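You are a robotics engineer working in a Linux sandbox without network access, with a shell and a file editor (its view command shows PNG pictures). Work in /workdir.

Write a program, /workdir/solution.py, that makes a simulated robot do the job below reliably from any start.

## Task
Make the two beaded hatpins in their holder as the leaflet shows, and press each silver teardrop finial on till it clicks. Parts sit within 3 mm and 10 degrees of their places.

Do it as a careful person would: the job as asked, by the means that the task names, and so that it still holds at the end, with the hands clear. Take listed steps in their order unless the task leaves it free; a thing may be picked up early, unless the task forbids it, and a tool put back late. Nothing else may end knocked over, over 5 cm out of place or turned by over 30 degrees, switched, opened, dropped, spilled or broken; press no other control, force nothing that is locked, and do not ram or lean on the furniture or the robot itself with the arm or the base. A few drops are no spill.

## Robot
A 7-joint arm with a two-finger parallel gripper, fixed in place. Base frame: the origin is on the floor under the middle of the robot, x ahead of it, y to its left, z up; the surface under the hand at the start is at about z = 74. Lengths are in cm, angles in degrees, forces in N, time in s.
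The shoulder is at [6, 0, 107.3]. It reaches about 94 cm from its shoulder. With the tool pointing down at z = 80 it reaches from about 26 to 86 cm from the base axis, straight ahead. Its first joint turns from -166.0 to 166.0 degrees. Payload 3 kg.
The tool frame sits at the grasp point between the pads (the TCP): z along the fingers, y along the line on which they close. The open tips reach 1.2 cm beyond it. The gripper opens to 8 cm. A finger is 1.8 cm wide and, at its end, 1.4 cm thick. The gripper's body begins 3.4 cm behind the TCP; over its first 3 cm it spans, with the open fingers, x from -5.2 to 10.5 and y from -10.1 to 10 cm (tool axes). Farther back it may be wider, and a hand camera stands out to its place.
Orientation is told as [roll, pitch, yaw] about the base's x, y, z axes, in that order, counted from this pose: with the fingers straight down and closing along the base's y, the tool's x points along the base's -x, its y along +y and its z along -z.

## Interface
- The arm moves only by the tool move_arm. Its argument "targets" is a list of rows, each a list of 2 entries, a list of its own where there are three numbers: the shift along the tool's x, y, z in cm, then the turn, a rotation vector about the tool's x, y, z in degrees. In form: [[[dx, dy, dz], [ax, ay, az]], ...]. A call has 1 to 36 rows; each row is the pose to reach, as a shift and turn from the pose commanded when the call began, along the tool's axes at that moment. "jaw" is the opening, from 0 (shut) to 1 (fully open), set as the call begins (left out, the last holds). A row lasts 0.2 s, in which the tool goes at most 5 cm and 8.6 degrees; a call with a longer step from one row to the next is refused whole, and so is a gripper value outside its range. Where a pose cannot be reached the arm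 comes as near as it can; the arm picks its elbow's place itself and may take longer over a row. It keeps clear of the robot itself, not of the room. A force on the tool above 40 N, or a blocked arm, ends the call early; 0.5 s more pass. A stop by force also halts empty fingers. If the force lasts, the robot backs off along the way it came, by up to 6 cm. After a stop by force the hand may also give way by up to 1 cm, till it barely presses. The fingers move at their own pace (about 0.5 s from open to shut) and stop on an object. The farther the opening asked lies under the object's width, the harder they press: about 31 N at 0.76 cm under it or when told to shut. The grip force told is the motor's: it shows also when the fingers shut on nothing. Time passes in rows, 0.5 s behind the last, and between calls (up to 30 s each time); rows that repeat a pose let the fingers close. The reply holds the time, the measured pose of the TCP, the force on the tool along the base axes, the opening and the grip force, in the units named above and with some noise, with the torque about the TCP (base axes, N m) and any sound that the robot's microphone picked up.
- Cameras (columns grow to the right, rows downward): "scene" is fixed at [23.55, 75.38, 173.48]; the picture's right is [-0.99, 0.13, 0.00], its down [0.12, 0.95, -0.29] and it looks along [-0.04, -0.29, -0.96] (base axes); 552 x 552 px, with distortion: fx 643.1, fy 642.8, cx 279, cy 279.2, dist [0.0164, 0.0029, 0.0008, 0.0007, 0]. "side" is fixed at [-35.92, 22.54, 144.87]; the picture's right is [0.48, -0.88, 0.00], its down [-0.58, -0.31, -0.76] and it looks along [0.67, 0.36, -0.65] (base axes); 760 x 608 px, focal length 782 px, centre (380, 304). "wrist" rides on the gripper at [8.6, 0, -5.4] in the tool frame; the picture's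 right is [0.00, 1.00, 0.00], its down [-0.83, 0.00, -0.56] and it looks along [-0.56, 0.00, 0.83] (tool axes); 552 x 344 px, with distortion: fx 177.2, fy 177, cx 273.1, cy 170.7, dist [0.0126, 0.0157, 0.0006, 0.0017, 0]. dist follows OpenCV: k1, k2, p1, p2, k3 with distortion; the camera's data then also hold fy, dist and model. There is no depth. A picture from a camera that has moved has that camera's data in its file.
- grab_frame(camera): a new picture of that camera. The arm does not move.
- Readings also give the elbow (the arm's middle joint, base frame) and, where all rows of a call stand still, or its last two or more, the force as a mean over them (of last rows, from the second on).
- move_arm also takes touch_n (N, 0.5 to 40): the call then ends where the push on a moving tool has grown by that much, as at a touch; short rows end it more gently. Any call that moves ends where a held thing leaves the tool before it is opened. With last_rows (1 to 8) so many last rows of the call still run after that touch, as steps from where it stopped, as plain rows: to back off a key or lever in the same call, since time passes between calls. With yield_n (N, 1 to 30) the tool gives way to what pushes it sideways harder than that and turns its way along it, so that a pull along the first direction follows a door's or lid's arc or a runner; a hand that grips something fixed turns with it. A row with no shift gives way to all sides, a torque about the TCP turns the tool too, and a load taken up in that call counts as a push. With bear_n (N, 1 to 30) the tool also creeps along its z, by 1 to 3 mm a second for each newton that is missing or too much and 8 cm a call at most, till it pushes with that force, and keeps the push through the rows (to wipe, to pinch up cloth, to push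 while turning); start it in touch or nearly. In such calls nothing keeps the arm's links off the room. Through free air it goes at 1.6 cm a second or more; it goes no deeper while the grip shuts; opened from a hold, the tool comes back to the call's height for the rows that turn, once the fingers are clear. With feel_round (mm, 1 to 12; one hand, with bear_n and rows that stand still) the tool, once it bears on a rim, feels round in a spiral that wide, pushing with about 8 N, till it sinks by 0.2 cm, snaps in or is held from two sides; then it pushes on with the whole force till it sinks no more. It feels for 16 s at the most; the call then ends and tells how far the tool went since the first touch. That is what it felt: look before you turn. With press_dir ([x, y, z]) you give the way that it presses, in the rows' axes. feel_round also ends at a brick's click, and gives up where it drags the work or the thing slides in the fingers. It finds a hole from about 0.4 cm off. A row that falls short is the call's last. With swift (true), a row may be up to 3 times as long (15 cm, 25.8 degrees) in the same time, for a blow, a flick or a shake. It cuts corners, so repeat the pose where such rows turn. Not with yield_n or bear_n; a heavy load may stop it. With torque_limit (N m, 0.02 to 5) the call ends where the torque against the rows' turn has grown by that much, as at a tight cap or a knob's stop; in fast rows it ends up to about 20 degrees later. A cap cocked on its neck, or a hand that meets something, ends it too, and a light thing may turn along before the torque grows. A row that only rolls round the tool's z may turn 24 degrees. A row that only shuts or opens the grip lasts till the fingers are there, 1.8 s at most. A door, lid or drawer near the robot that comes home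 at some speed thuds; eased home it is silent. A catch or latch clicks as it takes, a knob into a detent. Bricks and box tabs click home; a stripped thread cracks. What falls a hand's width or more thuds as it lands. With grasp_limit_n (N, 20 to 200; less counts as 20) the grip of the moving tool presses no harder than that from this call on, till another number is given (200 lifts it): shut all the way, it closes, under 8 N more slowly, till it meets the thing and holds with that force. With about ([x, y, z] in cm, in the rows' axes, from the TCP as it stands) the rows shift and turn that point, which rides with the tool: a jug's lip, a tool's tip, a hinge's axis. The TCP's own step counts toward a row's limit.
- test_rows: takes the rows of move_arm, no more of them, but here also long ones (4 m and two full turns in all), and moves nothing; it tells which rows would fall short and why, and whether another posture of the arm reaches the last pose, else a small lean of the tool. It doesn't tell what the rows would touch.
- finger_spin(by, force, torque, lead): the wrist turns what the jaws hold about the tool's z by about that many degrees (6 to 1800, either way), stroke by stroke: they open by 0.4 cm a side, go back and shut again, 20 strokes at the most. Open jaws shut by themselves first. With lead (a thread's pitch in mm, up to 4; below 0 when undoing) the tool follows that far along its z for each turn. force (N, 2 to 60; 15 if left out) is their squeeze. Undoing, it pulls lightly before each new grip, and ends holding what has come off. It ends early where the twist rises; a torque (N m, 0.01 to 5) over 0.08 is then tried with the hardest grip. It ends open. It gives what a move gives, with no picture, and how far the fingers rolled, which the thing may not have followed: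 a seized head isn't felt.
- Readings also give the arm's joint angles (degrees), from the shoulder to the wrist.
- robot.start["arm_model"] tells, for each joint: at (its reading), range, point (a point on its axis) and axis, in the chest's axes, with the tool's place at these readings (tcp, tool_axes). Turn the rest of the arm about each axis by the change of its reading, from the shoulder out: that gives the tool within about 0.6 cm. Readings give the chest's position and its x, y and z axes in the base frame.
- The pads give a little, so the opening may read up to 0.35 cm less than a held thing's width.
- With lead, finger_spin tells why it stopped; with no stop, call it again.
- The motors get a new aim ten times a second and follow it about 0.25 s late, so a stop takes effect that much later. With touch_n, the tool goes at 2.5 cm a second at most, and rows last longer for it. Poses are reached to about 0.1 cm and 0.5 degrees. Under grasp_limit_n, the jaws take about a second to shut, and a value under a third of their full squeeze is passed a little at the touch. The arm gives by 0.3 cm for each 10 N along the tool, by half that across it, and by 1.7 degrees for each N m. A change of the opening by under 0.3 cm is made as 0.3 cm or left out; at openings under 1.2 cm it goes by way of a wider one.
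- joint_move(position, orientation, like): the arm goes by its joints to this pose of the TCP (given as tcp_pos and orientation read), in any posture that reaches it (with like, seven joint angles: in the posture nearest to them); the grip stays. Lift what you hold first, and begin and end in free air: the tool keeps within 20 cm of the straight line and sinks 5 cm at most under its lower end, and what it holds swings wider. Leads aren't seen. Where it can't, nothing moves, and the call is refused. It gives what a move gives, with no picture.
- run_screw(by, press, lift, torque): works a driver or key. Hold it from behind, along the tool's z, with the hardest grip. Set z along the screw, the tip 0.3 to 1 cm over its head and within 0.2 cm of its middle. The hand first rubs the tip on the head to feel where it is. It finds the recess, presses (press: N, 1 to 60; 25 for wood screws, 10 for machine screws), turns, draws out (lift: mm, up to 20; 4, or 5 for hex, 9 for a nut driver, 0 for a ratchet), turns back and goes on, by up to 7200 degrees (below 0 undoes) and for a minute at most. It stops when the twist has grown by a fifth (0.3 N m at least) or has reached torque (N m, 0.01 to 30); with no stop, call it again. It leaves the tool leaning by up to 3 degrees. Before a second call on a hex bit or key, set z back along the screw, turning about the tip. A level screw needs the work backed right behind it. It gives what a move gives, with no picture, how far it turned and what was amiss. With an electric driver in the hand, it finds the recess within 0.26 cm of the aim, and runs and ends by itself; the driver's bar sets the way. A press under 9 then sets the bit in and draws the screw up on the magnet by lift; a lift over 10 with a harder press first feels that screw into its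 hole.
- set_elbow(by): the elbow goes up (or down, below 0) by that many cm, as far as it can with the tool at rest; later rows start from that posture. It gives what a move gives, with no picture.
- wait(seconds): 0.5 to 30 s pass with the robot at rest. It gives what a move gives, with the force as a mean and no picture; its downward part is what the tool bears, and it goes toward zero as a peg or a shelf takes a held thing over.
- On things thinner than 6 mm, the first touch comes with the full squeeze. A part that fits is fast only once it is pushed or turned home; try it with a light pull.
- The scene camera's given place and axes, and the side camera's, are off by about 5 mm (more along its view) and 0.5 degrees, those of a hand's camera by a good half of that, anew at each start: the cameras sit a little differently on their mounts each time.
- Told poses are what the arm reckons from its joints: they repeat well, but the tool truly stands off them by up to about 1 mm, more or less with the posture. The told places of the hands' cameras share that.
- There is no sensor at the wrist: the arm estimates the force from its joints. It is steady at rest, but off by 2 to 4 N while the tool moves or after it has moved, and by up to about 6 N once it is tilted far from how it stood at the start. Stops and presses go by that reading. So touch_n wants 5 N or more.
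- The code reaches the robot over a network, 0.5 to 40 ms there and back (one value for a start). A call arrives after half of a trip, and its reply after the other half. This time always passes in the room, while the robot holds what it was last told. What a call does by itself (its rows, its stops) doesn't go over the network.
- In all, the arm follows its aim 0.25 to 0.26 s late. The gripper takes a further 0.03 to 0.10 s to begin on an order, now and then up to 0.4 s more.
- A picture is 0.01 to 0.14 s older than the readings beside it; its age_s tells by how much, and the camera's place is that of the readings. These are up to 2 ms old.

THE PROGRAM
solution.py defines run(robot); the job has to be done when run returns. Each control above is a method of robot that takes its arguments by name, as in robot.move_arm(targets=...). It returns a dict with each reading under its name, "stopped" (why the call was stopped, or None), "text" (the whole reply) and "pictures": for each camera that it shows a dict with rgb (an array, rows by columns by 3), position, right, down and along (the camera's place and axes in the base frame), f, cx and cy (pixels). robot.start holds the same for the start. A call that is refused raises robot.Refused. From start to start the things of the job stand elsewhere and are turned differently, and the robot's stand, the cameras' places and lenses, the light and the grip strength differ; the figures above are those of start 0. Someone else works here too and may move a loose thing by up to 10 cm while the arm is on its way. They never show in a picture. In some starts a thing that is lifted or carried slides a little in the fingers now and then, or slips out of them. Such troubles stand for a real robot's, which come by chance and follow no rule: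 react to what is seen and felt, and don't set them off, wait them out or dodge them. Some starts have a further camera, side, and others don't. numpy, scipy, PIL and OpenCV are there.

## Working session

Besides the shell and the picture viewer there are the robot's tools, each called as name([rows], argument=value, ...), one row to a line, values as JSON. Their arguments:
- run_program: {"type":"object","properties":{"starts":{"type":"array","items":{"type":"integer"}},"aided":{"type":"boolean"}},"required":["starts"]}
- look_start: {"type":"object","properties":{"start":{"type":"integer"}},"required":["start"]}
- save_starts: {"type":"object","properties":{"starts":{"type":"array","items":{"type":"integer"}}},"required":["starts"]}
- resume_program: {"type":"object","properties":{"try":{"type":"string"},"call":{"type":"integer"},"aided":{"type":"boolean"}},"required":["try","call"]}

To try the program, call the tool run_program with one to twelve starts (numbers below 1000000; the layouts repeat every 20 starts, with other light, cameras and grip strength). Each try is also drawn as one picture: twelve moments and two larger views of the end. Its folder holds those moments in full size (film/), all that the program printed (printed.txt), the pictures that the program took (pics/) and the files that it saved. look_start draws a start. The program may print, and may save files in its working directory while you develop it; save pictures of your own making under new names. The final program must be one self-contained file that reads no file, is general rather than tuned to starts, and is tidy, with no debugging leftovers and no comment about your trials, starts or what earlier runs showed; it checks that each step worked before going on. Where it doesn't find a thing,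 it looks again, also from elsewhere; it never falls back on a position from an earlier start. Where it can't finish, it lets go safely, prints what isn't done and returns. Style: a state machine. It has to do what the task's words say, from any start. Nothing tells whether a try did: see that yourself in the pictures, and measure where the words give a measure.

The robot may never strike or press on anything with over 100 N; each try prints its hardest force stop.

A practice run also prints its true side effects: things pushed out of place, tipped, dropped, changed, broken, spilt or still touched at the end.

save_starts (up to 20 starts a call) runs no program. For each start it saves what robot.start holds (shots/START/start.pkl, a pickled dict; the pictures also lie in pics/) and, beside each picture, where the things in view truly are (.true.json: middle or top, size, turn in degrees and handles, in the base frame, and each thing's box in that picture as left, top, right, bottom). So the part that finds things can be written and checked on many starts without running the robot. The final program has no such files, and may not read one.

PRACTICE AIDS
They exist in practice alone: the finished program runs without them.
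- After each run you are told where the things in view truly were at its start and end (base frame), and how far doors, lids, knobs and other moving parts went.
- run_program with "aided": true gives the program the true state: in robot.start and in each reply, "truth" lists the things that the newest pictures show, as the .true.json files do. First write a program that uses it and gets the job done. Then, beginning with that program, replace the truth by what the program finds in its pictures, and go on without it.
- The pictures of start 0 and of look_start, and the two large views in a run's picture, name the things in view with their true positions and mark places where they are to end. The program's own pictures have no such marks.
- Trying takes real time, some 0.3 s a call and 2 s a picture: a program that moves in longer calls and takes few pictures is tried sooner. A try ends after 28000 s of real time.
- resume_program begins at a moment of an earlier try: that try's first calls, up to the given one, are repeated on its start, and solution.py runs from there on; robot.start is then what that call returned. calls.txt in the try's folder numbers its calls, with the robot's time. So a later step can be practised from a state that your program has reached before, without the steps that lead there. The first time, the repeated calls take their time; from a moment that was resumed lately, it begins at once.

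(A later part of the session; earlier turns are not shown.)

```bash
cd /workdir; cat src/e_arm.py
```

```text
# ---------------------------------------------------------------------------------------------- the arm

class Kinematics:
    """The chain of joints, from the model that the robot gives at the start."""

    def __init__(self, start):
        model, chest = start["arm_model"], np.array(start["chest axes"], float)
        self.rest = np.array(model["at"], float)
        self.low, self.high = np.array(model["range"], float).T + [[JOINT_MARGIN], [-JOINT_MARGIN]]
        self.points = np.array(model["point"]) @ chest + start["chest position"]
        self.hinges = unit(np.array(model["axis"]) @ chest)
        self.skews = np.cross(np.eye(3), self.hinges[:, None])
        self.tool = Pose(np.array(model["tcp"]) @ chest + start["chest position"],
                         Rotation.from_matrix((np.array(model["tool_axes"]) @ chest).T).as_matrix())
        self.shoulder = self.points[0]
        wrist = self.tool.local(self.points[5])
        self.wrist_depth, self.wrist_offset = -wrist[2], np.hypot(*wrist[:2])

    def forward(self, joints):
        """The tool's pose, and a point and the direction of each joint's axis."""
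        angles = np.radians(joints - self.rest)[:, None, None]
        turns = np.eye(3) + np.sin(angles) * self.skews + (1 - np.cos(angles)) * self.skews @ self.skews
        rotation, shift = np.eye(3), np.zeros(3)
        points, hinges = np.empty((2, 7, 3))
        for i, point in enumerate(self.points):
            points[i], hinges[i] = rotation @ point + shift, rotation @ self.hinges[i]
            rotation = rotation @ turns[i]
            shift = points[i] - rotation @ point
        return Pose(rotation @ self.tool.position + shift, rotation @ self.tool.axes, joints), points, hinges

    def links(self, joints):
        """Centres of balls that cover the forearm and the wrist."""
        pose, points, _ = self.forward(joints)
        return np.vstack([np.linspace(points[3], points[5], 6), pose.world(-self.wrist_depth * UP)])

    def stretch(self, positions, axes):
        """The least distance from shoulder to wrist with which poses can be reached."""
        shoulder = np.einsum("...i,...ij->...j", self.shoulder - positions, axes)
        return np.hypot(np.hypot(shoulder[..., 0], shoulder[..., 1]) - self.wrist_offset,
                        shoulder[..., 2] + self.wrist_depth)

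    def solve(self, pose, joints):
        """Joint angles for a pose, found from a first guess and kept off the limits; None if there are none."""
        for step in range(45):
            now, points, hinges = self.forward(joints)
            error = np.append((pose.position - now.position) / 30,
                              Rotation.from_matrix(pose.axes @ now.axes.T).as_rotvec())
            if step > 14 and np.abs(error).max() < 1e-3:
                return joints
            jacobian = np.hstack([np.cross(hinges, now.position - points) / 30, hinges]).T
            inverse = jacobian.T @ np.linalg.inv(jacobian @ jacobian.T + 2e-3 * np.eye(6))
            used = self.range_used(joints)
            wish = -0.3 * used ** 7 - 0.3 * used * (np.arange(7) == 2)
            change = inverse @ error + (wish - inverse @ jacobian @ wish) * (step < 25)
            joints = np.clip(joints + np.degrees(change) / max(1, np.abs(change).max() / 0.4), self.low, self.high)
        return None

    def range_used(self, joints):
        return (2 * joints - self.low - self.high) / (self.high - self.low)

    def postures(self, pose, headroom=0.0):
        """Elbow-up postures for a pose, with the wrist well bent, from which the tool can rise by `headroom`."""
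        swing = bearing(pose.world(-self.wrist_depth * UP) - self.shoulder)
        for twist in (0, 100, -100):
            guess = np.array([swing, 20, 0, 115, twist, 50, 0.0])
            near = self.forward(guess)[0].axes.T @ pose.axes
            roll = np.degrees(np.arctan2(near[1, 0] - near[0, 1], near[0, 0] + near[1, 1]))
            middle = (self.low[6] + self.high[6]) / 2
            guess[6] = np.clip(middle + wrapped(roll - middle), self.low[6], self.high[6])
            joints = self.solve(pose, guess)
            if joints is not None and abs(joints[2]) < 60 and joints[5] > 12:
                raised = self.solve(pose.raised(headroom), joints) if headroom > 0 else joints
                if raised is not None and np.abs(self.range_used(np.array([joints, raised]))).max() < MOST_RANGE:
                    yield joints


class Arm:
    """Planned and guarded motions of the robot, and its wrist camera."""

    def __init__(self, robot, space):
        self.robot, self.space = robot, space
        self.reading = robot.start
        self.kinematics = Kinematics(robot.start)
        told = View(robot.start["pictures"]["wrist"])
        self.lever = (told.eye - self.pose.position) @ told.axes
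        self.camera = self.pose.local(told.eye)
        self.mount = np.zeros(6)
        self.load = np.zeros((0, 3))        # points of the held part, in the tool's axes
        self.clicks = 0

    @property
    def pose(self):
        axes = Rotation.from_euler("xyz", self.reading["orientation"], degrees=True).as_matrix() @ FINGERS_DOWN
        return Pose(np.array(self.reading["tcp_pos"], float), axes, np.array(self.reading["joint angles"], float))

    @property
    def opening(self):
        return self.reading["opening"]

    @property
    def holding(self):
        return len(self.load) > 0

    @property
    def force(self):
        return np.array(self.reading.get("mean force", self.reading["ft_force"]), float)

    def look(self):
        """A wrist picture, placed by the tool's readings and with the hand masked out."""
        picture = self.listen(self.robot.grab_frame(camera="wrist"))["pictures"]["wrist"]
        place = self.pose.position + View(picture).axes @ self.lever
        view = View(dict(picture, position=place), self.mount)
        view.tool, view.space = self.pose, self.space
        for box in finger_boxes(self.opening) + [((-2.2, 2.2), (-10.2, 10.2), (-5.0, PALM))]:
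            pixels = view.project(view.tool.world(box_points(*box, step=1.5)))
            cv2.fillConvexPoly(view.hidden, cv2.convexHull(np.round(pixels).astype(np.int32)), 1.0)
        return view

    # Single calls.

    def listen(self, reply):
        self.clicks += any(sound in str(reply.get("heard")) for sound in ("snap", "click"))
        return reply

    def call(self, control, **arguments):
        """Returns whether the call was stopped.  Raises if a held part has left the fingers."""
        try:
            self.reading = self.listen(control(**arguments))
        except self.robot.Refused as refusal:
            raise NoWay(f"the robot refused a move ({refusal})") from refusal
        if self.holding and (self.opening < EMPTY or "left the tool" in str(self.reading["stopped"])):
            self.let_go_of_load()
            raise Trouble("the part slipped out of the fingers")
        return bool(self.reading["stopped"])

    def let_go_of_load(self):
        self.load = np.zeros((0, 3))

    def move(self, goal, step=2.5, **options):
        """One straight move, with `step` cm to a row."""
        shift = self.pose.local(goal.position)
        twist = Rotation.from_matrix(self.pose.axes.T @ goal.axes).as_rotvec(degrees=True)
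        count = int(np.clip(np.ceil(max(np.linalg.norm(shift) / step, np.linalg.norm(twist) / 6)), 1, 34))
        rows = [[(shift * k / count).tolist(), (twist * k / count).tolist()] for k in range(1, count + 1)]
        return self.call(self.robot.move_arm, targets=rows + rows[-1:] * 2, **options)

    def set_jaw(self, opening):
        self.let_go_of_load()
        self.call(self.robot.move_arm, targets=STAND_STILL * 3, jaw=min(opening / WIDE_OPEN, 1.0))

    def shut(self, width):
        """Shut the fingers on a part of about this width, little by little while they are far from it."""
        for opening in np.arange(self.opening - 0.6, width + 0.8, -0.6):
            self.set_jaw(opening)
        for _ in range(3):
            if not self.call(self.robot.move_arm, targets=STAND_STILL * 5, jaw=0.0):
                return

    # Motions.

    def settle(self, goal, tolerance=0.07):
        """Move through free air, again while the tool falls short."""
        for _ in range(4):
            pose = self.pose
            if np.linalg.norm(goal.position - pose.position) + 4 * np.linalg.norm(goal.axes - pose.axes) \
                    < tolerance + 0.03:
                return
            self.move(goal)
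        if np.linalg.norm(goal.position - self.pose.position) > tolerance + 0.5:
            raise Trouble("the arm does not reach its pose")

    def lower(self, goal):
        """Go down through air that should be free, ready to stop at a touch."""
        for _ in range(2):
            if not self.move(goal, step=1.5, touch_n=FREE_AIR_TOUCH):
                return
            self.settle(self.pose.raised(1.0), 0.3)
        raise Trouble("the hand met something on its way down")

    def feel(self, goal, slack, step=0.12):
        """Go down slowly until a touch; returns whether the tool came within `slack` of the goal's height."""
        for _ in range(2):
            self.move(goal, step=step, touch_n=LIGHT_TOUCH)
            if self.pose.position[2] < goal.position[2] + slack:
                return True
        return False

    def land(self, goal, slack, step=0.2):
        """Like `feel`, but ends out of touch, so that the fingers do not scrape as they open or shut."""
        unloaded = self.force[2]
        arrived = self.feel(goal, slack, step)
        if self.reading["stopped"] or self.force[2] > unloaded + 2.5:
            self.move(self.pose.raised(0.08))
        return arrived

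    def hand_points(self, opening):
        return np.vstack([HAND_BODY, finger_points(opening), self.load])

    def links_free(self, joints):
        return self.space.gap(self.kinematics.links(joints), far=LINK_RADIUS + 1).min() > LINK_RADIUS

    def way_free(self, first, last):
        """Whether the arm can go straight by its joints from one posture to another."""
        points = self.hand_points(self.opening)
        count = 2 + int(np.abs(last - first) @ [0.6, 0.6, 0.4, 0.4, 0.2, 0.2, 0.12])
        way = np.linspace(first, last, count)
        for joints in way[np.argsort(-np.abs(np.arange(count) - count / 2), kind="stable")]:
            pose = self.kinematics.forward(joints)[0]
            if self.space.gap(pose.world(points)).min() < TRAVEL_GAP or not self.links_free(joints):
                return False
        return True

    def swing(self, joints, goal, splits=2):
        """Go straight by the joints from a posture to a planned pose, in legs along which the tool strays little."""
        start, middle = (self.kinematics.forward(angles)[0] for angles in (joints, (joints + goal.joints) / 2))
        stray = middle.position - (start.position + goal.position) / 2
        if np.linalg.norm(stray) < 6 and stray[2] > -1.5 and np.all(np.abs(goal.joints - joints) < [70] * 6 + [150]):
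            try:
                if self.call(self.robot.joint_move, position=goal.position.tolist(), orientation=goal.orientation(),
                             like=goal.joints.tolist()):
                    raise Trouble("the arm was stopped on its way")
                return
            except NoWay:
                if not splits:
                    raise
                splits -= 1
        self.swing(joints, middle, splits)
        self.swing(middle.joints, goal, splits)

    def rungs(self, pose):
        """Free poses straight over a pose, from the lowest up, as far as the arm can follow."""
        points, joints, rungs = self.hand_points(self.opening), pose.joints, []
        for rise in np.arange(0, max(self.space.table + 42 - pose.position[2], 1), 1.5):
            rung = pose.raised(rise)
            if self.space.gap(rung.world(points)).min() >= TRAVEL_GAP:
                joints = rung.joints = self.kinematics.solve(rung, joints) if rise else joints
                if joints is None:
                    break
                rungs.append(rung)
        return rungs

    def route(self, start, goal):
        """The lowest free way from over one pose to over another, as poses between which the joints go straight."""
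        ladders = self.rungs(start), self.rungs(goal)
        if all(ladders):
            heights = np.arange(min(start.position[2], goal.position[2]), self.space.table + 43, 1.5)
            levels = {tuple(min(np.searchsorted([rung.position[2] for rung in ladder], height - 0.1), len(ladder) - 1)
                            for ladder in ladders) for height in heights}
            routes = [[ladder[level] for ladder, level in zip(ladders, pair)] for pair in sorted(levels)]
            first, last = routes[-1]
            for count in (1, 2, 3, 4):
                lifted = (self.kinematics.forward(pose.joints + count * ARM_LIFT)[0] for pose in (first, last))
                routes.append([first, *lifted, last])
            for route in routes:
                if all(self.way_free(here.joints, there.joints) for here, there in zip(route, route[1:])):
                    return route
        raise NoWay("there is no free way for the arm")

    def travel(self, goal, opening=None):
        """Straight up, across at the lowest free height, and straight down to a planned pose."""
        if opening is not None:
            self.set_jaw(opening)
        route = self.route(self.pose, goal)
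        self.settle(route[0], 0.4)
        for here, there in zip(route, route[1:]):
            self.swing(here.joints, there)
        if route[-1].position[2] > goal.position[2] + 0.1:
            self.lower(goal)

    def withdraw(self):
        """Go straight up until the hand is clear, and open it wide."""
        pose, points = self.pose, self.hand_points(VIEWING_OPENING)
        height = next((rise for rise in np.arange(0, 30, 0.5)
                       if self.space.gap(pose.raised(rise).world(points)).min() > TRAVEL_GAP), 30)
        if height:
            self.settle(pose.raised(height), 0.4)
        if abs(self.opening - VIEWING_OPENING) > 0.5:
            self.set_jaw(VIEWING_OPENING)

    # Planning.

    def risk(self, points, least_gap, ignore=()):
        """A cost for coming near to things; infinite if nearer than `least_gap`."""
        gap = self.space.gap(points, ignore).min()
        return np.inf if gap < least_gap else 1.5 * max(0.0, least_gap + 1.0 - gap)

    def choose(self, positions, axes, costs, risk):
        """The index and the planned pose of the cheapest candidate within reach; `risk(i, pose)` adds to its cost."""
        stretch = self.kinematics.stretch(positions, axes)
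        strain = 0.4 * np.maximum(stretch - EASY_STRETCH, 0) + 6 * np.maximum(stretch - (FULL_STRETCH - 0.7), 0)
        costs = np.where(stretch < FULL_STRETCH, costs + strain, np.inf)
        best, lowest, postures = None, np.inf, {}
        for i in np.argsort(costs):
            if costs[i] >= lowest:
                break
            pose = Pose(positions[i], axes[i])
            key = (np.round(pose.position / 2).tobytes(), pose.axes.tobytes())
            cost = np.inf if postures.get(key, True) is None else costs[i] + risk(i, pose)
            if cost >= lowest:
                continue
            if key not in postures:
                headroom = self.space.table + TALLEST_PART + TRAVEL_GAP + 1.5 - pose.world(HAND_BODY)[:, 2].min()
                postures[key] = next(filter(self.links_free, self.kinematics.postures(pose, headroom)), None)
            pose.joints = postures[key]
            if pose.joints is not None:
                cost += 1.5 * np.abs(self.kinematics.range_used(pose.joints)).max() ** 8
                if cost < lowest:
                    best, lowest = (i, pose), cost
        return best

    def look_at(self, target, yaw, slant, distance, tilt=0.0, leeway=20):
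        """Take a picture of a place from about the given direction and distance, or from as near as is free."""
        if self.opening < VIEWING_OPENING - 0.5:
            self.withdraw()
        options = lattice(span(leeway, 10), [0, -15, 15], [0, 15, 30, -12, -24], [0, 2, 4, 7, 10, 14])
        axes = np.array([attitude(yaw + a, tilt + t) for a, _, t, _ in options])
        slants = np.radians(slant + options[:, 1:2])
        backwards = -np.array([heading(yaw + a) for a in options[:, 0]])
        eyes = target + (distance + options[:, 3:]) * (np.sin(slants) * backwards + np.cos(slants) * UP)
        costs = np.abs(options) @ [0.03, 0.05, 0.03, 0.35] + 0.05 * np.maximum(-tilt - options[:, 2], 0)
        costs[~self.space.in_sight(eyes, target - 0.3 * UP)] = np.inf
        costs[slant + options[:, 1] + tilt + options[:, 2] > 55] = np.inf
        points = self.hand_points(self.opening)
        chosen = self.choose(eyes - axes @ self.camera, axes, costs,
                             lambda i, pose: self.risk(pose.world(points), TRAVEL_GAP))
        return chosen and self.look_from(chosen[1])

    def look_from(self, pose):
        """A picture from a planned pose; None if the arm cannot get there."""
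        try:
            self.travel(pose)
        except NoWay:
            return None
        return self.look()
```

```bash
cd /workdir; cat src/f_fit.py src/g_chart.py src/h_kit.py
```

```text
# ---------------------------------------------------------------------------------------------- outlines

COARSE, FINE = 1.2, 0.5                 # blur in pixels
CHANCE_EDGE = 0.15                      # what an outline scores where nothing is


def circles(axes, count):
    """Points of a unit circle round each axis, and its tangents there."""
    first, second = (side[:, None] for side in cross_axes(axes))
    angles = np.linspace(0, 2 * np.pi, count, endpoint=False)[:, None]
    return np.cos(angles) * first + np.sin(angles) * second, np.cos(angles) * second - np.sin(angles) * first


class Socket:
    """The brass ring of a socket."""
    swing = 0.0

    @staticmethod
    def outline(axes, sight):
        ring, tangents = circles(axes, 32)
        return ring * SOCKET_RADIUS, tangents, np.full(ring.shape[:2], 1 / 32)


class Turned:
    """A convex part that is round about its axis.

    `profile` holds pairs of a height over its middle and a radius, `rests` the angles from upright at which it
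    usually lies.
    """
    swing = 130.0                       # degrees of turn that move its outline about as much as a cm of shift
    handles = (0.0,)                    # heights at which it may be gripped
    normals, spokes = (circles(UP[None], count)[0][0, :, :2] for count in (72, 32))

    def __init__(self, profile, mouth=0.0, two_sided=True, rests=(0, 90, 180)):
        profile = np.array(profile, float)
        self.heights, self.radii = (np.vstack([profile * [-1, 1], profile]) if two_sided else profile).T
        self.bottom, self.top, self.radius = self.heights.min(), self.heights.max(), self.radii.max()
        self.mouth, self.two_sided, self.rests = mouth, two_sided, rests

    def trial_axes(self, thorough):
        """The axes with which a search for a resting part begins."""
        if self.two_sided:
            return directions((0, 25, 48, 70, 90), 22) if thorough else directions((0, 90), 45)
        return directions((0, 70, 90, 110), 15) if thorough else directions((90,), 22.5)

    def surface(self, axes, count=24):
        rings = self.radii[:, None, None] * circles(axes, count)[0][:, None]
        return (rings + self.heights[:, None, None] * axes[:, None, None]).reshape(len(axes), -1, 3)

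    def lift(self, axes):
        """How high its middle lies over the surface that it rests on."""
        rise = np.clip(axes[..., 2:], -1, 1)
        return (self.radii * np.sqrt(1 - rise ** 2) - self.heights * rise).max(-1)

    def silhouette(self, axes, sight):
        depth, ray = np.linalg.norm(sight), unit(sight)
        plane = np.array(cross_axes(ray))
        surface = self.surface(axes)
        flat = surface @ plane.T * (depth / (depth + surface @ ray))[..., None]
        cosines = np.maximum(self.spokes @ self.normals.T, 1e-3)
        reach = (flat @ self.normals.T).max(1)[:, None] / cosines
        tangents = np.cross(ray, self.normals[reach.argmin(-1)] @ plane)
        return reach.min(-1)[..., None] * (self.spokes @ plane), tangents, np.full(reach.shape[:2], 1 / 32)

    def outline(self, axes, sight):
        """Points of the outline and of the bore's mouth as seen along `sight`, with tangents and weights."""
        facing = -axes @ unit(sight)
        end = np.where((facing > 0) & self.two_sided, self.top, self.bottom)
        shown = np.clip((facing * np.sign(end) - 0.3) / 0.35, 0, 1)
        ring, tangents = circles(axes, 16)
        weights = np.outer(shown, np.full(16, (0.5 if self.two_sided else 0.15) / 16))
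        mouth = (self.mouth * ring + (end[:, None] * axes)[:, None], tangents, weights)
        return tuple(np.concatenate(pair, 1) for pair in zip(self.silhouette(axes, sight), mouth))


class Pin(Turned):
    """A thin shaft with a collar at its middle.

    Its outline is that of the shaft from `bare` upward and of one `rider` at a `height`: the collar or a part.
    """
    swing = 12.0
    handles = (4.5, 3.0)

    def __init__(self, rider, height=0.0, bare=PIN_FOOT):
        shaft = np.arange(PIN_FOOT, PIN_TIP + 0.01, (PIN_TIP - PIN_FOOT) / 12)
        super().__init__([(-COLLAR_TOP, 0.5), (COLLAR_TOP, 0.5)] + [(along, PIN_RADIUS) for along in shaft],
                         two_sided=False, rests=(84, 93))
        self.rider, self.height = rider, height
        shaft = np.arange(bare + 0.3, PIN_TIP - 0.3, 0.2)
        self.shaft = shaft[(shaft < height + rider.bottom - 0.4) | (shaft > height + rider.top + 0.4)]

    def trial_axes(self, thorough):
        return directions((78, 84, 89, 93, 99) if thorough else self.rests, 3)

    def silhouette(self, axes, sight):
        points, tangents, weights = self.rider.silhouette(axes, sight + self.height * axes.mean(0))
        return points + self.height * axes[:, None], tangents, weights

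    def outline(self, axes, sight):
        middle = self.shaft[:, None] * axes[:, None]
        aside = PIN_RADIUS * unit(np.cross(axes, sight))[:, None]
        count = 2 * len(self.shaft)
        points, tangents, weights = self.silhouette(axes, sight)
        return (np.concatenate([middle + aside, middle - aside, points], 1),
                np.concatenate([np.repeat(axes[:, None], count, 1), tangents], 1),
                np.concatenate([np.full((len(axes), count), 1 / 64), weights / 2], 1))


COLLAR = Turned([(COLLAR_TOP, 0.5)])
FLUTED = Turned([(0.1, 0.7), (0.3, 0.68), (0.45, 0.62)], mouth=0.28)
FACETED = Turned([(0.3, 1.07), (0.7, 0.9), (1.0, 0.54)], mouth=0.27)
PEARL = Turned([(0.12, 0.8), (0.35, 0.76), (0.55, 0.63), (0.7, 0.38)], mouth=0.27)
BARREL = Turned([(0.15, 0.69), (0.5, 0.64), (0.8, 0.54)], mouth=0.27)
TEARDROP = Turned([(-0.59, 0.48), (-0.3, 0.58), (0.3, 0.58), (0.7, 0.45), (1.22, 0.15), (1.3, 0.05)],
                  mouth=0.3, two_sided=False, rests=(90, 111))
PIN = Pin(COLLAR)


@dataclass
class Fit:
    centre: np.ndarray
    axis: np.ndarray
    score: float = 0.0
    lead: float = np.inf                # over the best fit with quite another axis


def match(shape, view, centres, axes, shifts, blur):
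    """How well the outline of a shape agrees with the edges in a view, for each axis and each shift."""
    centre = centres.mean(0)
    points, tangents, weights = shape.outline(axes, centre - view.eye)
    points = points + centres[:, None]
    pixels = view.project(points)
    courses = unit(view.project(points + 0.02 * tangents) - pixels)
    weights = weights * view.sees(points)
    slopes = np.array([view.project(points + 0.1 * way) - pixels for way in np.eye(3)], np.float32) / 0.1
    edges = view.edges(pixels.astype(np.float32) + np.tensordot(shifts.astype(np.float32), slopes, 1), courses, blur)
    return np.einsum("sak,ak->as", edges - CHANCE_EDGE, weights.astype(np.float32))


def matches(shape, views, centres, axes, shifts, blur, penalty=None):
    """The best fit for each of the axes, best first.  `penalty` rates how unlikely centres and axes are."""
    centres = np.broadcast_to(centres, axes.shape)
    scores = np.mean([match(shape, view, centres, axes, shifts, blur) for view in views], 0)
    if penalty:
        scores -= penalty(centres[:, None] + shifts, axes[:, None])
    fits = [Fit(centre + shifts[row.argmax()], axis, float(row.max())) for centre, axis, row in zip(centres, axes, scores)]
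    return sorted(fits, key=lambda fit: -fit.score)


def refine(shape, views, fit, penalty=None, steps=(0.08, 0.06, 0.04, 0.02), ways=np.eye(3)):
    """Improve a fit in ever smaller steps along `ways`, turning its axis as well."""
    for step in steps:
        leans = np.vstack([np.zeros(3), circles(fit.axis[None], 8)[0][0]])
        axes = unit(fit.axis + np.radians(shape.swing * step) * leans)
        shifts = lattice(*[span(2 * step, step)] * len(ways)) @ ways
        fit = matches(shape, views, fit.centre, axes, shifts, FINE, penalty)[0]
    return fit


def directions(inclinations, step):
    """Axes at the given angles from upright, about `step` degrees apart."""
    return np.array([turn(2, yaw) @ turn(1, lean)[:, 2] for lean in inclinations for yaw in
                     np.linspace(0, 360, max(1, round(360 * np.sin(np.radians(lean)) / step)), endpoint=False)])


def fit_standing_pin(shape, views, place, leeway):
    def penalty(centres, axes):
        return np.maximum(np.linalg.norm(centres - place, axis=-1) - leeway, 0) \
            + 0.05 * np.maximum(angle_between(axes, UP) - 2.5, 0)

    fit = matches(shape, views, place, directions((0, 0.8, 1.6, 2.4), 0.8), level_shifts(leeway, 0.07), FINE)[0]
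    return refine(shape, views, fit, penalty, (0.04, 0.03, 0.02), ways=np.eye(3)[:2])


def tint(shape, views, fit, cloth):
    """A part's colour counted from the cloth's, and how much brighter it is than its surroundings."""
    inner, rises = [], []
    for view in views:
        points = shape.silhouette(fit.axis[None], fit.centre - view.eye)[0][0]
        seen = view.sees(fit.centre + 0.65 * points)
        if seen.sum() > 10:
            inner.append(np.median(view.colour(fit.centre + 0.65 * points[seen]), 0))
            rises.append(inner[-1][1] - np.median(view.colour(fit.centre + points + 0.5 * unit(points))[:, 1]))
    return (np.mean(inner, 0) - cloth, np.mean(rises)) if inner else (np.zeros(3), 0.0)


def fit_resting(shape, views, place, space, leeway=0.8, thorough=True):
    """The pose of a part that lies near a place on the table or on a board."""
    levels = np.unique(space.support(place + level_shifts(leeway + 0.4, 0.4)))

    def penalty(centres, axes):
        over = centres[..., 2] - shape.lift(axes)
        off = np.abs(over[..., None] - levels).min(-1)
        lean = angle_between(axes, UP)
        odd = np.abs(lean[..., None] - shape.rests).min(-1)
        propped = (over > levels.min()) & (over < levels.max())
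        rare = 0.02 * (np.abs(lean - shape.rests[0]) > 12)
        return 0.25 * np.where(propped, np.minimum(off, 0.12), off) + 0.004 * np.minimum(odd, 10) + rare

    def apart(first, second):
        angle = angle_between(first.axis, second.axis)
        return min(angle, 180 - angle) if shape.two_sided else angle

    axes, fits = shape.trial_axes(thorough), []
    for level in levels:
        centres = np.append(place[:2], level) + np.outer(shape.lift(axes), UP)
        fits += matches(shape, views, centres, axes, level_shifts(leeway, 0.1 if thorough else 0.15), COARSE, penalty)
    starts = []
    for fit in sorted(fits, key=lambda fit: -fit.score):
        if len(starts) < (5 if thorough else 2) and all(apart(fit, start) > 30 for start in starts):
            starts.append(fit)
    steps = (0.08, 0.06, 0.04, 0.02) if thorough else (0.06,)
    fit, *rivals = sorted((refine(shape, views, start, penalty, steps) for start in starts), key=lambda fit: -fit.score)
    fit.lead = min((fit.score - rival.score for rival in rivals if apart(fit, rival) > 35), default=np.inf)
    sunk = levels - (fit.centre[2] - shape.lift(fit.axis))
    if np.abs(sunk).min() < 0.12:
        fit.centre = fit.centre + sunk[np.abs(sunk).argmin()] * UP
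    if shape.two_sided and fit.axis[2] < 0:
        fit.axis = -fit.axis
    return fit


def fit_held(shape, views, held, up):
    """The pose in the tool's axes of a part that was gripped at `held` and may have slid along `up` since."""
    def penalty(centres, axes):
        return 0.04 * np.linalg.norm(centres - held.centre, axis=-1) + 0.25 / shape.swing * angle_between(axes, held.axis)

    views = [view.from_tool() for view in views]
    axes = np.array([turn(1, shape.swing * lean) @ held.axis for lean in span(0.2, 0.05)])
    fit = matches(shape, views, held.centre, axes, np.outer(span(1.05, 0.07), up), FINE, penalty)[0]
    return refine(shape, views, fit, penalty, (0.04, 0.02), ways=np.array([up, [0, 1, 0]]))


def level_shifts(half, step):
    return lattice(span(half, step), span(half, step), [0.0])


def fit_socket(views, place, leeway):
    fit = matches(Socket, views, place, UP[None], level_shifts(leeway, 0.08), COARSE)[0]
    return refine(Socket, views, fit, steps=(0.05, 0.02, 0.008), ways=np.eye(3)[:2])


def calibrate(views, sockets):
    """The camera's mount and the places of the sockets that agree best with the views; and the misfit in cm.

    The height of the sockets is known.
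    """
    mount, heights = np.zeros(6), sockets[:, 2]
    for leeway in (1.0, 0.3):
        seen = [(view, k, fit_socket([view], sockets[k], leeway)) for view in views for k in (0, 1)]
        least = 0.6 * np.median([fit.score for _, _, fit in seen])
        seen = [(view, k, view.project(fit.centre)) for view, k, fit in seen if fit.score > least]

        def misfits(values):
            places = np.column_stack([values[6:].reshape(2, 2), heights])
            for view in views:
                view.correct(values[:6])
            rows = [(view.project(places[k]) - pixel) / view.focal * np.linalg.norm(places[k] - view.eye)
                    for view, k, pixel in seen]
            return np.concatenate(rows + [0.06 * values[:3], 3 * values[3:6]])

        result = least_squares(misfits, np.append(mount, sockets[:, :2]), loss="soft_l1", f_scale=0.04)
        mount, sockets = result.x[:6], np.column_stack([result.x[6:].reshape(2, 2), heights])
        misfit = np.sqrt(np.mean(misfits(result.x)[:2 * len(seen)] ** 2))
    return mount, sockets, misfit


# ---------------------------------------------------------------------------------------------- the table

def rim(half, sides=((0, 1), (0, -1), (1, 1), (1, -1))):
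    """Points just inside and just outside the chosen sides of a rectangle."""
    inside, outside = [], []
    for k, sign in sides:
        for offset in (0.1, 0.3, 0.5):
            points = np.zeros((len(span(half[1 - k] - 0.5, 0.4)), 2))
            points[:, 1 - k] = span(half[1 - k] - 0.5, 0.4)
            inside.append(points + sign * (half[k] - offset) * np.eye(2)[k])
            outside.append(points + sign * (half[k] + offset) * np.eye(2)[k])
    return np.vstack(inside), np.vstack(outside)


class Chart:
    """The table round the holder as seen from above, drawn from several pictures."""
    cell = 0.2
    corner = np.array([-48.0, -27.0])

    def __init__(self, frame, views, space):
        self.frame, self.views, self.space = frame, views, space
        self.along, self.across = np.meshgrid(*(np.arange(low, -low, self.cell) for low in self.corner))
        self.points = frame.at(self.along, self.across, BOARD_HEIGHT)
        colours = np.array([view.colour(self.points) for view in views])
        usable = self.usable(self.points)
        middle = usable & (np.abs(self.along) < 30) & (np.abs(self.across + 5) < 15)
        self.cloth = np.median(colours[middle], 0)
        warmth = (colours - self.cloth) @ np.float32([1, 0, -1])
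        self.warm = np.clip((np.where(usable, warmth, np.inf).min(0) - 0.04) / 0.1, 0, 1).astype(np.float32)
        self.warm[~usable.any(0)] = 0.5

    def pixels(self, points):
        return (self.frame.local(points)[..., :2] - self.corner) / self.cell

    def usable(self, points):
        """For each view, the points that it shows about as steeply as the best view does."""
        aside = np.array([np.where(view.sees(points), np.linalg.norm((points - view.eye)[..., :2], axis=-1), np.inf)
                          for view in self.views])
        return aside < np.clip(aside.min(0) + 8, 22, 40)

    def find_outline(self, inside, outside, yaws, allowed):
        """The frame in which the points `inside` are most unlike the table and those `outside` most like it."""
        points = np.vstack([inside, outside])
        weights = np.repeat([1 / len(inside), -1 / len(outside)], [len(inside), len(outside)])
        reach = int(np.linalg.norm(points, axis=1).max() / self.cell) + 2
        best = (-np.inf, None)
        for yaw in yaws:
            cells = np.round(points @ turn(2, yaw)[:2, :2].T / self.cell).astype(int) + reach
            kernel = np.zeros((2 * reach + 1,) * 2, np.float32)
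            np.add.at(kernel, (cells[:, 1], cells[:, 0]), weights)
            scores = np.where(allowed, cv2.filter2D(self.warm, -1, kernel, borderType=cv2.BORDER_REPLICATE), -1)
            if scores.max() > best[0]:
                cell = np.unravel_index(scores.argmax(), scores.shape)
                best = (scores.max(), Frame(self.points[cell] - BOARD_HEIGHT * UP, self.frame.yaw + yaw))
        for step in (0.12, 0.04):
            frames = [Frame(best[1].at(a, b), best[1].yaw + c)
                      for a, b, c in lattice(span(2 * step, step), span(2 * step, step), span(12 * step, 4 * step))]
            scores = [View.read(self.warm, self.pixels(frame.at(*points.T))) @ weights for frame in frames]
            best = (max(scores), frames[np.argmax(scores)])
        return best

    def find_leaflet(self):
        inside, outside = rim((LEAFLET_HALF_WIDTH, 0.0), [(1, -1)])
        ends = lattice([-1, 1], span(1.5, 0.1) + LEAFLET_HALF_WIDTH + 1.7)
        outside = np.vstack([outside, np.stack([ends[:, 0] * ends[:, 1], np.full(len(ends), 0.4)], -1)])
        score, frame = self.find_outline(inside, outside, span(15, 1.5), (self.across > 7) & (np.abs(self.along) < 20))
        return frame if score > 0.5 else None

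    def find_board(self, half, other=None):
        allowed = ~other.covers(self.points, BEAD_BOARD, 3) if other else np.ones(self.warm.shape, bool)
        score, frame = self.find_outline(*rim(half), np.arange(-90, 90, 2.5), allowed)
        return frame if score > 0.5 else None

    def find_pin_board(self, bead_board):
        """The pin board's frame, turned so that its wooden block lies on the positive side."""
        frame = self.find_board(PIN_BOARD, bead_board)
        if frame is None:
            return None

        def woodiness(board):
            top = board.at(*(lattice([-4, -1, 0, 1, 4], [-0.8, 0, 0.8]) + [0, PIN_BLOCK_OFFSET]).T, PIN_BLOCK[2])
            return np.mean([view.colour(point) @ [1, 0, -1] for view, usable in zip(self.views, self.usable(top))
                            for point in top[usable]] or [0])

        return max((frame, Frame(frame.origin, frame.yaw + 180)), key=woodiness)

    def find_clutter(self):
        """Large patches that are neither table nor one of the fixtures known to the workspace."""
        regions, _ = ndimage.label(cv2.blur(self.warm, (3, 3)) < 0.55)
        mask = (regions == 0) | (np.bincount(regions.ravel())[regions] * self.cell ** 2 < 150)
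        mask &= self.space.things["leaflet"].gap(self.points) > 1.0
        for thing in self.space.fixtures():
            mask &= thing.aside(self.points) > 1.0
        return cv2.morphologyEx(mask.astype(np.uint8), cv2.MORPH_OPEN, np.ones((15, 15), np.uint8)) > 0

    def find_blobs(self, most=24):
        """Places with edges all round them at about a bead's radius."""
        points = self.points.copy()
        points[..., 2] = self.space.support(points) + 0.7
        angles = np.arange(0, 180, 22.5)
        usable, total = self.usable(points), np.zeros(self.warm.shape)
        for view, seen in zip(self.views, usable):
            pixels = view.project(points).astype(np.float32)
            down, right = np.gradient(pixels, axis=(0, 1))
            spokes = []
            for cosine, sine, _ in map(heading, angles):
                edges = view.edges(pixels, unit(cosine * down - sine * right), FINE).astype(np.float32)
                spoke = np.zeros((13, 13), np.uint8)
                cv2.line(spoke, *(np.round(6 + r * np.array([cosine, sine])).astype(int).tolist() for r in (2.6, 6)), 1)
                spokes += [cv2.dilate(edges, way, borderValue=0) for way in (spoke, spoke[::-1, ::-1].copy())]
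            total += np.sort(spokes, 0)[:9].mean(0) * seen
        score = cv2.blur(total / (usable.sum(0) + 0.2), (3, 3))
        score[self.space.gap(points, ["floor", "pegs"]) < 0.4] = 0
        return [points[tuple(peak)] for peak in local_peaks(score, 9, 0.1, most)]


# ---------------------------------------------------------------------------------------------- the parts

@dataclass(frozen=True, eq=False)
class Kind:
    """A kind of part.

    `hue` is its red and its blue over its green, as logarithms and counted from the table's colour; `shade` is the
    range of its brightness over its surroundings; `width` is the opening at which the fingers hold it.
    """
    name: str
    shape: Turned
    width: float
    hue: tuple
    shade: tuple = (-np.inf, np.inf)

    def hue_error(self, colour):
        return max(np.linalg.norm(colour[[0, 2]] - colour[1] - self.hue) - 0.15, 0.0)

    def rating(self, fit, colour, rise):
        return fit.score - 0.6 * self.hue_error(colour) - 0.4 * abs(np.clip(rise, *self.shade) - rise)


HATPIN = Kind("hatpin", PIN, 0.23, (0.28, -0.55))
GOLD = Kind("gold fluted bead", FLUTED, 1.36, (0.3, -0.66))
RED = Kind("red faceted bead", FACETED, 2.07, (0.9, 0.04))
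PURPLE = Kind("purple faceted bead", FACETED, 2.07, (0.45, 0.58))
SPARE = Kind("spare green bead", FACETED, 2.07, (-0.38, -0.4))
WHITE = Kind("glass pearl", PEARL, 1.48, (0.13, -0.14), (0.0, np.inf))
TEAL = Kind("teal barrel bead", BARREL, 1.25, (-0.55, -0.06))
BLACK = Kind("black barrel bead", BARREL, 1.25, (0.03, -0.02), (-np.inf, -0.3))
FINIAL = Kind("silver finial", TEARDROP, 1.09, (0.09, -0.08), (-0.2, np.inf))
SMALL_KINDS = [GOLD, RED, PURPLE, SPARE, WHITE, TEAL, BLACK, FINIAL]

# The leaflet's steps: the parts for the left and the right socket, as seen from the robot.
LEAFLET = [(HATPIN, HATPIN), (GOLD, TEAL), (RED, GOLD), (WHITE, PURPLE), (BLACK, WHITE), (FINIAL, FINIAL)]


@dataclass(eq=False)
class Part:
    """Something seen on the table: how well it agrees with each kind, and its pose as the likeliest one."""
    ratings: dict
    fit: Fit
    slot: int = None                    # of the pin board, for a pin that stands there

    @classmethod
    def identify(cls, views, place, kinds, space, cloth):
        fits = {shape: fit_resting(shape, views, place, space, 0.6, False) for shape in {kind.shape for kind in kinds}}
        tints = {shape: tint(shape, views, fit, cloth) for shape, fit in fits.items()}
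        ratings = {kind: kind.rating(fits[kind.shape], *tints[kind.shape]) for kind in kinds}
        return cls(ratings, fits[max(ratings, key=ratings.get).shape])

    @property
    def kind(self):
        return max(self.ratings, key=self.ratings.get)

    @property
    def rating(self):
        return self.ratings[self.kind]

    def shift_in(self, view):
        """How far a new picture moves the part from its known place.  Raises if the part has gone."""
        shape, fit = self.kind.shape, self.fit
        outline = fit.centre + shape.silhouette(fit.axis[None], fit.centre - view.eye)[0][0]
        if view.sees(outline).mean() < 0.8:
            return np.zeros(3)
        seen = matches(shape, [view], fit.centre, fit.axis[None], level_shifts(0.24, 0.04), FINE)[0]
        if seen.score < 0.05:
            raise Trouble(f"the {self.kind.name} has gone from its place")
        return (seen.centre - fit.centre) / 2 * (seen.score > fit.score / 2)

    def column(self):
        shape, centre, axis = self.kind.shape, self.fit.centre, self.fit.axis
        middle = Frame(centre + axis * (shape.top + shape.bottom) / 2, bearing(axis))
        reach = np.hypot(*axis[:2]) * (shape.top - shape.bottom) / 2
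        return Column(middle, (max(reach - shape.radius / 2, 0), 0), centre[2] + shape.lift(-axis), shape.radius)


class Stack:
    """A socket of the holder and what has been put there.  Heights are counted from the middle of the collar."""

    def __init__(self, side, socket):
        self.name, self.socket = f"{side} hatpin", socket
        self.kinds = []
        self.pin = Fit(socket + COLLAR_SEATED * UP, UP)

    def filled(self, count=None):
        """The top of the first so many parts, the finial aside."""
        return COLLAR_TOP + sum(2 * kind.shape.top for kind in self.kinds[:count] if kind.shape.two_sided)

    def seat(self, kind, count=None):
        """Where the middle of a part belongs that follows the first so many."""
        if kind is HATPIN:
            return 0.0
        return (PIN_TIP - FINIAL_LOOSE if kind is FINIAL else self.filled(count)) - kind.shape.bottom

    def at(self, height):
        return self.pin.centre + height * self.pin.axis

    def measure(self, views):
        """Find how the pin leans, by its bare end and its uppermost part."""
        last = self.kinds[-1]
        shape = Pin(COLLAR if last is HATPIN else last.shape, self.seat(last, -1), self.filled())
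        self.pin = fit_standing_pin(shape, views, self.socket + COLLAR_SEATED * UP, 0.14)

    def evidence(self, views, kind, count, cloth):
        """How well the views agree with a part of this kind after the first so many."""
        if kind is HATPIN:
            self.pin = fit_standing_pin(Pin(COLLAR, bare=COLLAR_TOP), views, self.socket + COLLAR_SEATED * UP, 0.14)
            return self.pin.score
        shifts = lattice(span(0.24, 0.08), span(0.24, 0.08), span(0.16, 0.08))
        fit = matches(kind.shape, views, self.at(self.seat(kind, count)), self.pin.axis[None], shifts, FINE)[0]
        return fit.score - 0.6 * kind.hue_error(tint(kind.shape, views, fit, cloth)[0])

    def shows(self, views, kind, count, cloth):
        return self.evidence(views, kind, count, cloth) > 0.11

    def column(self, kind):
        """The room that it takes once a part of this kind is on it."""
        top, tip_radius = (self.seat(FINIAL) + TEARDROP.top + 0.2, 0.9) if kind is FINIAL else (PIN_TIP, 0.45)
        shoulder = self.filled() + kind.shape.two_sided * 2 * kind.shape.top
        return Spire(Frame(self.socket, 0.0), (0.0, 0.0), self.at(top)[2], 0.7 if kind is HATPIN else 1.2,
                     self.at(shoulder)[2], tip_radius)
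```

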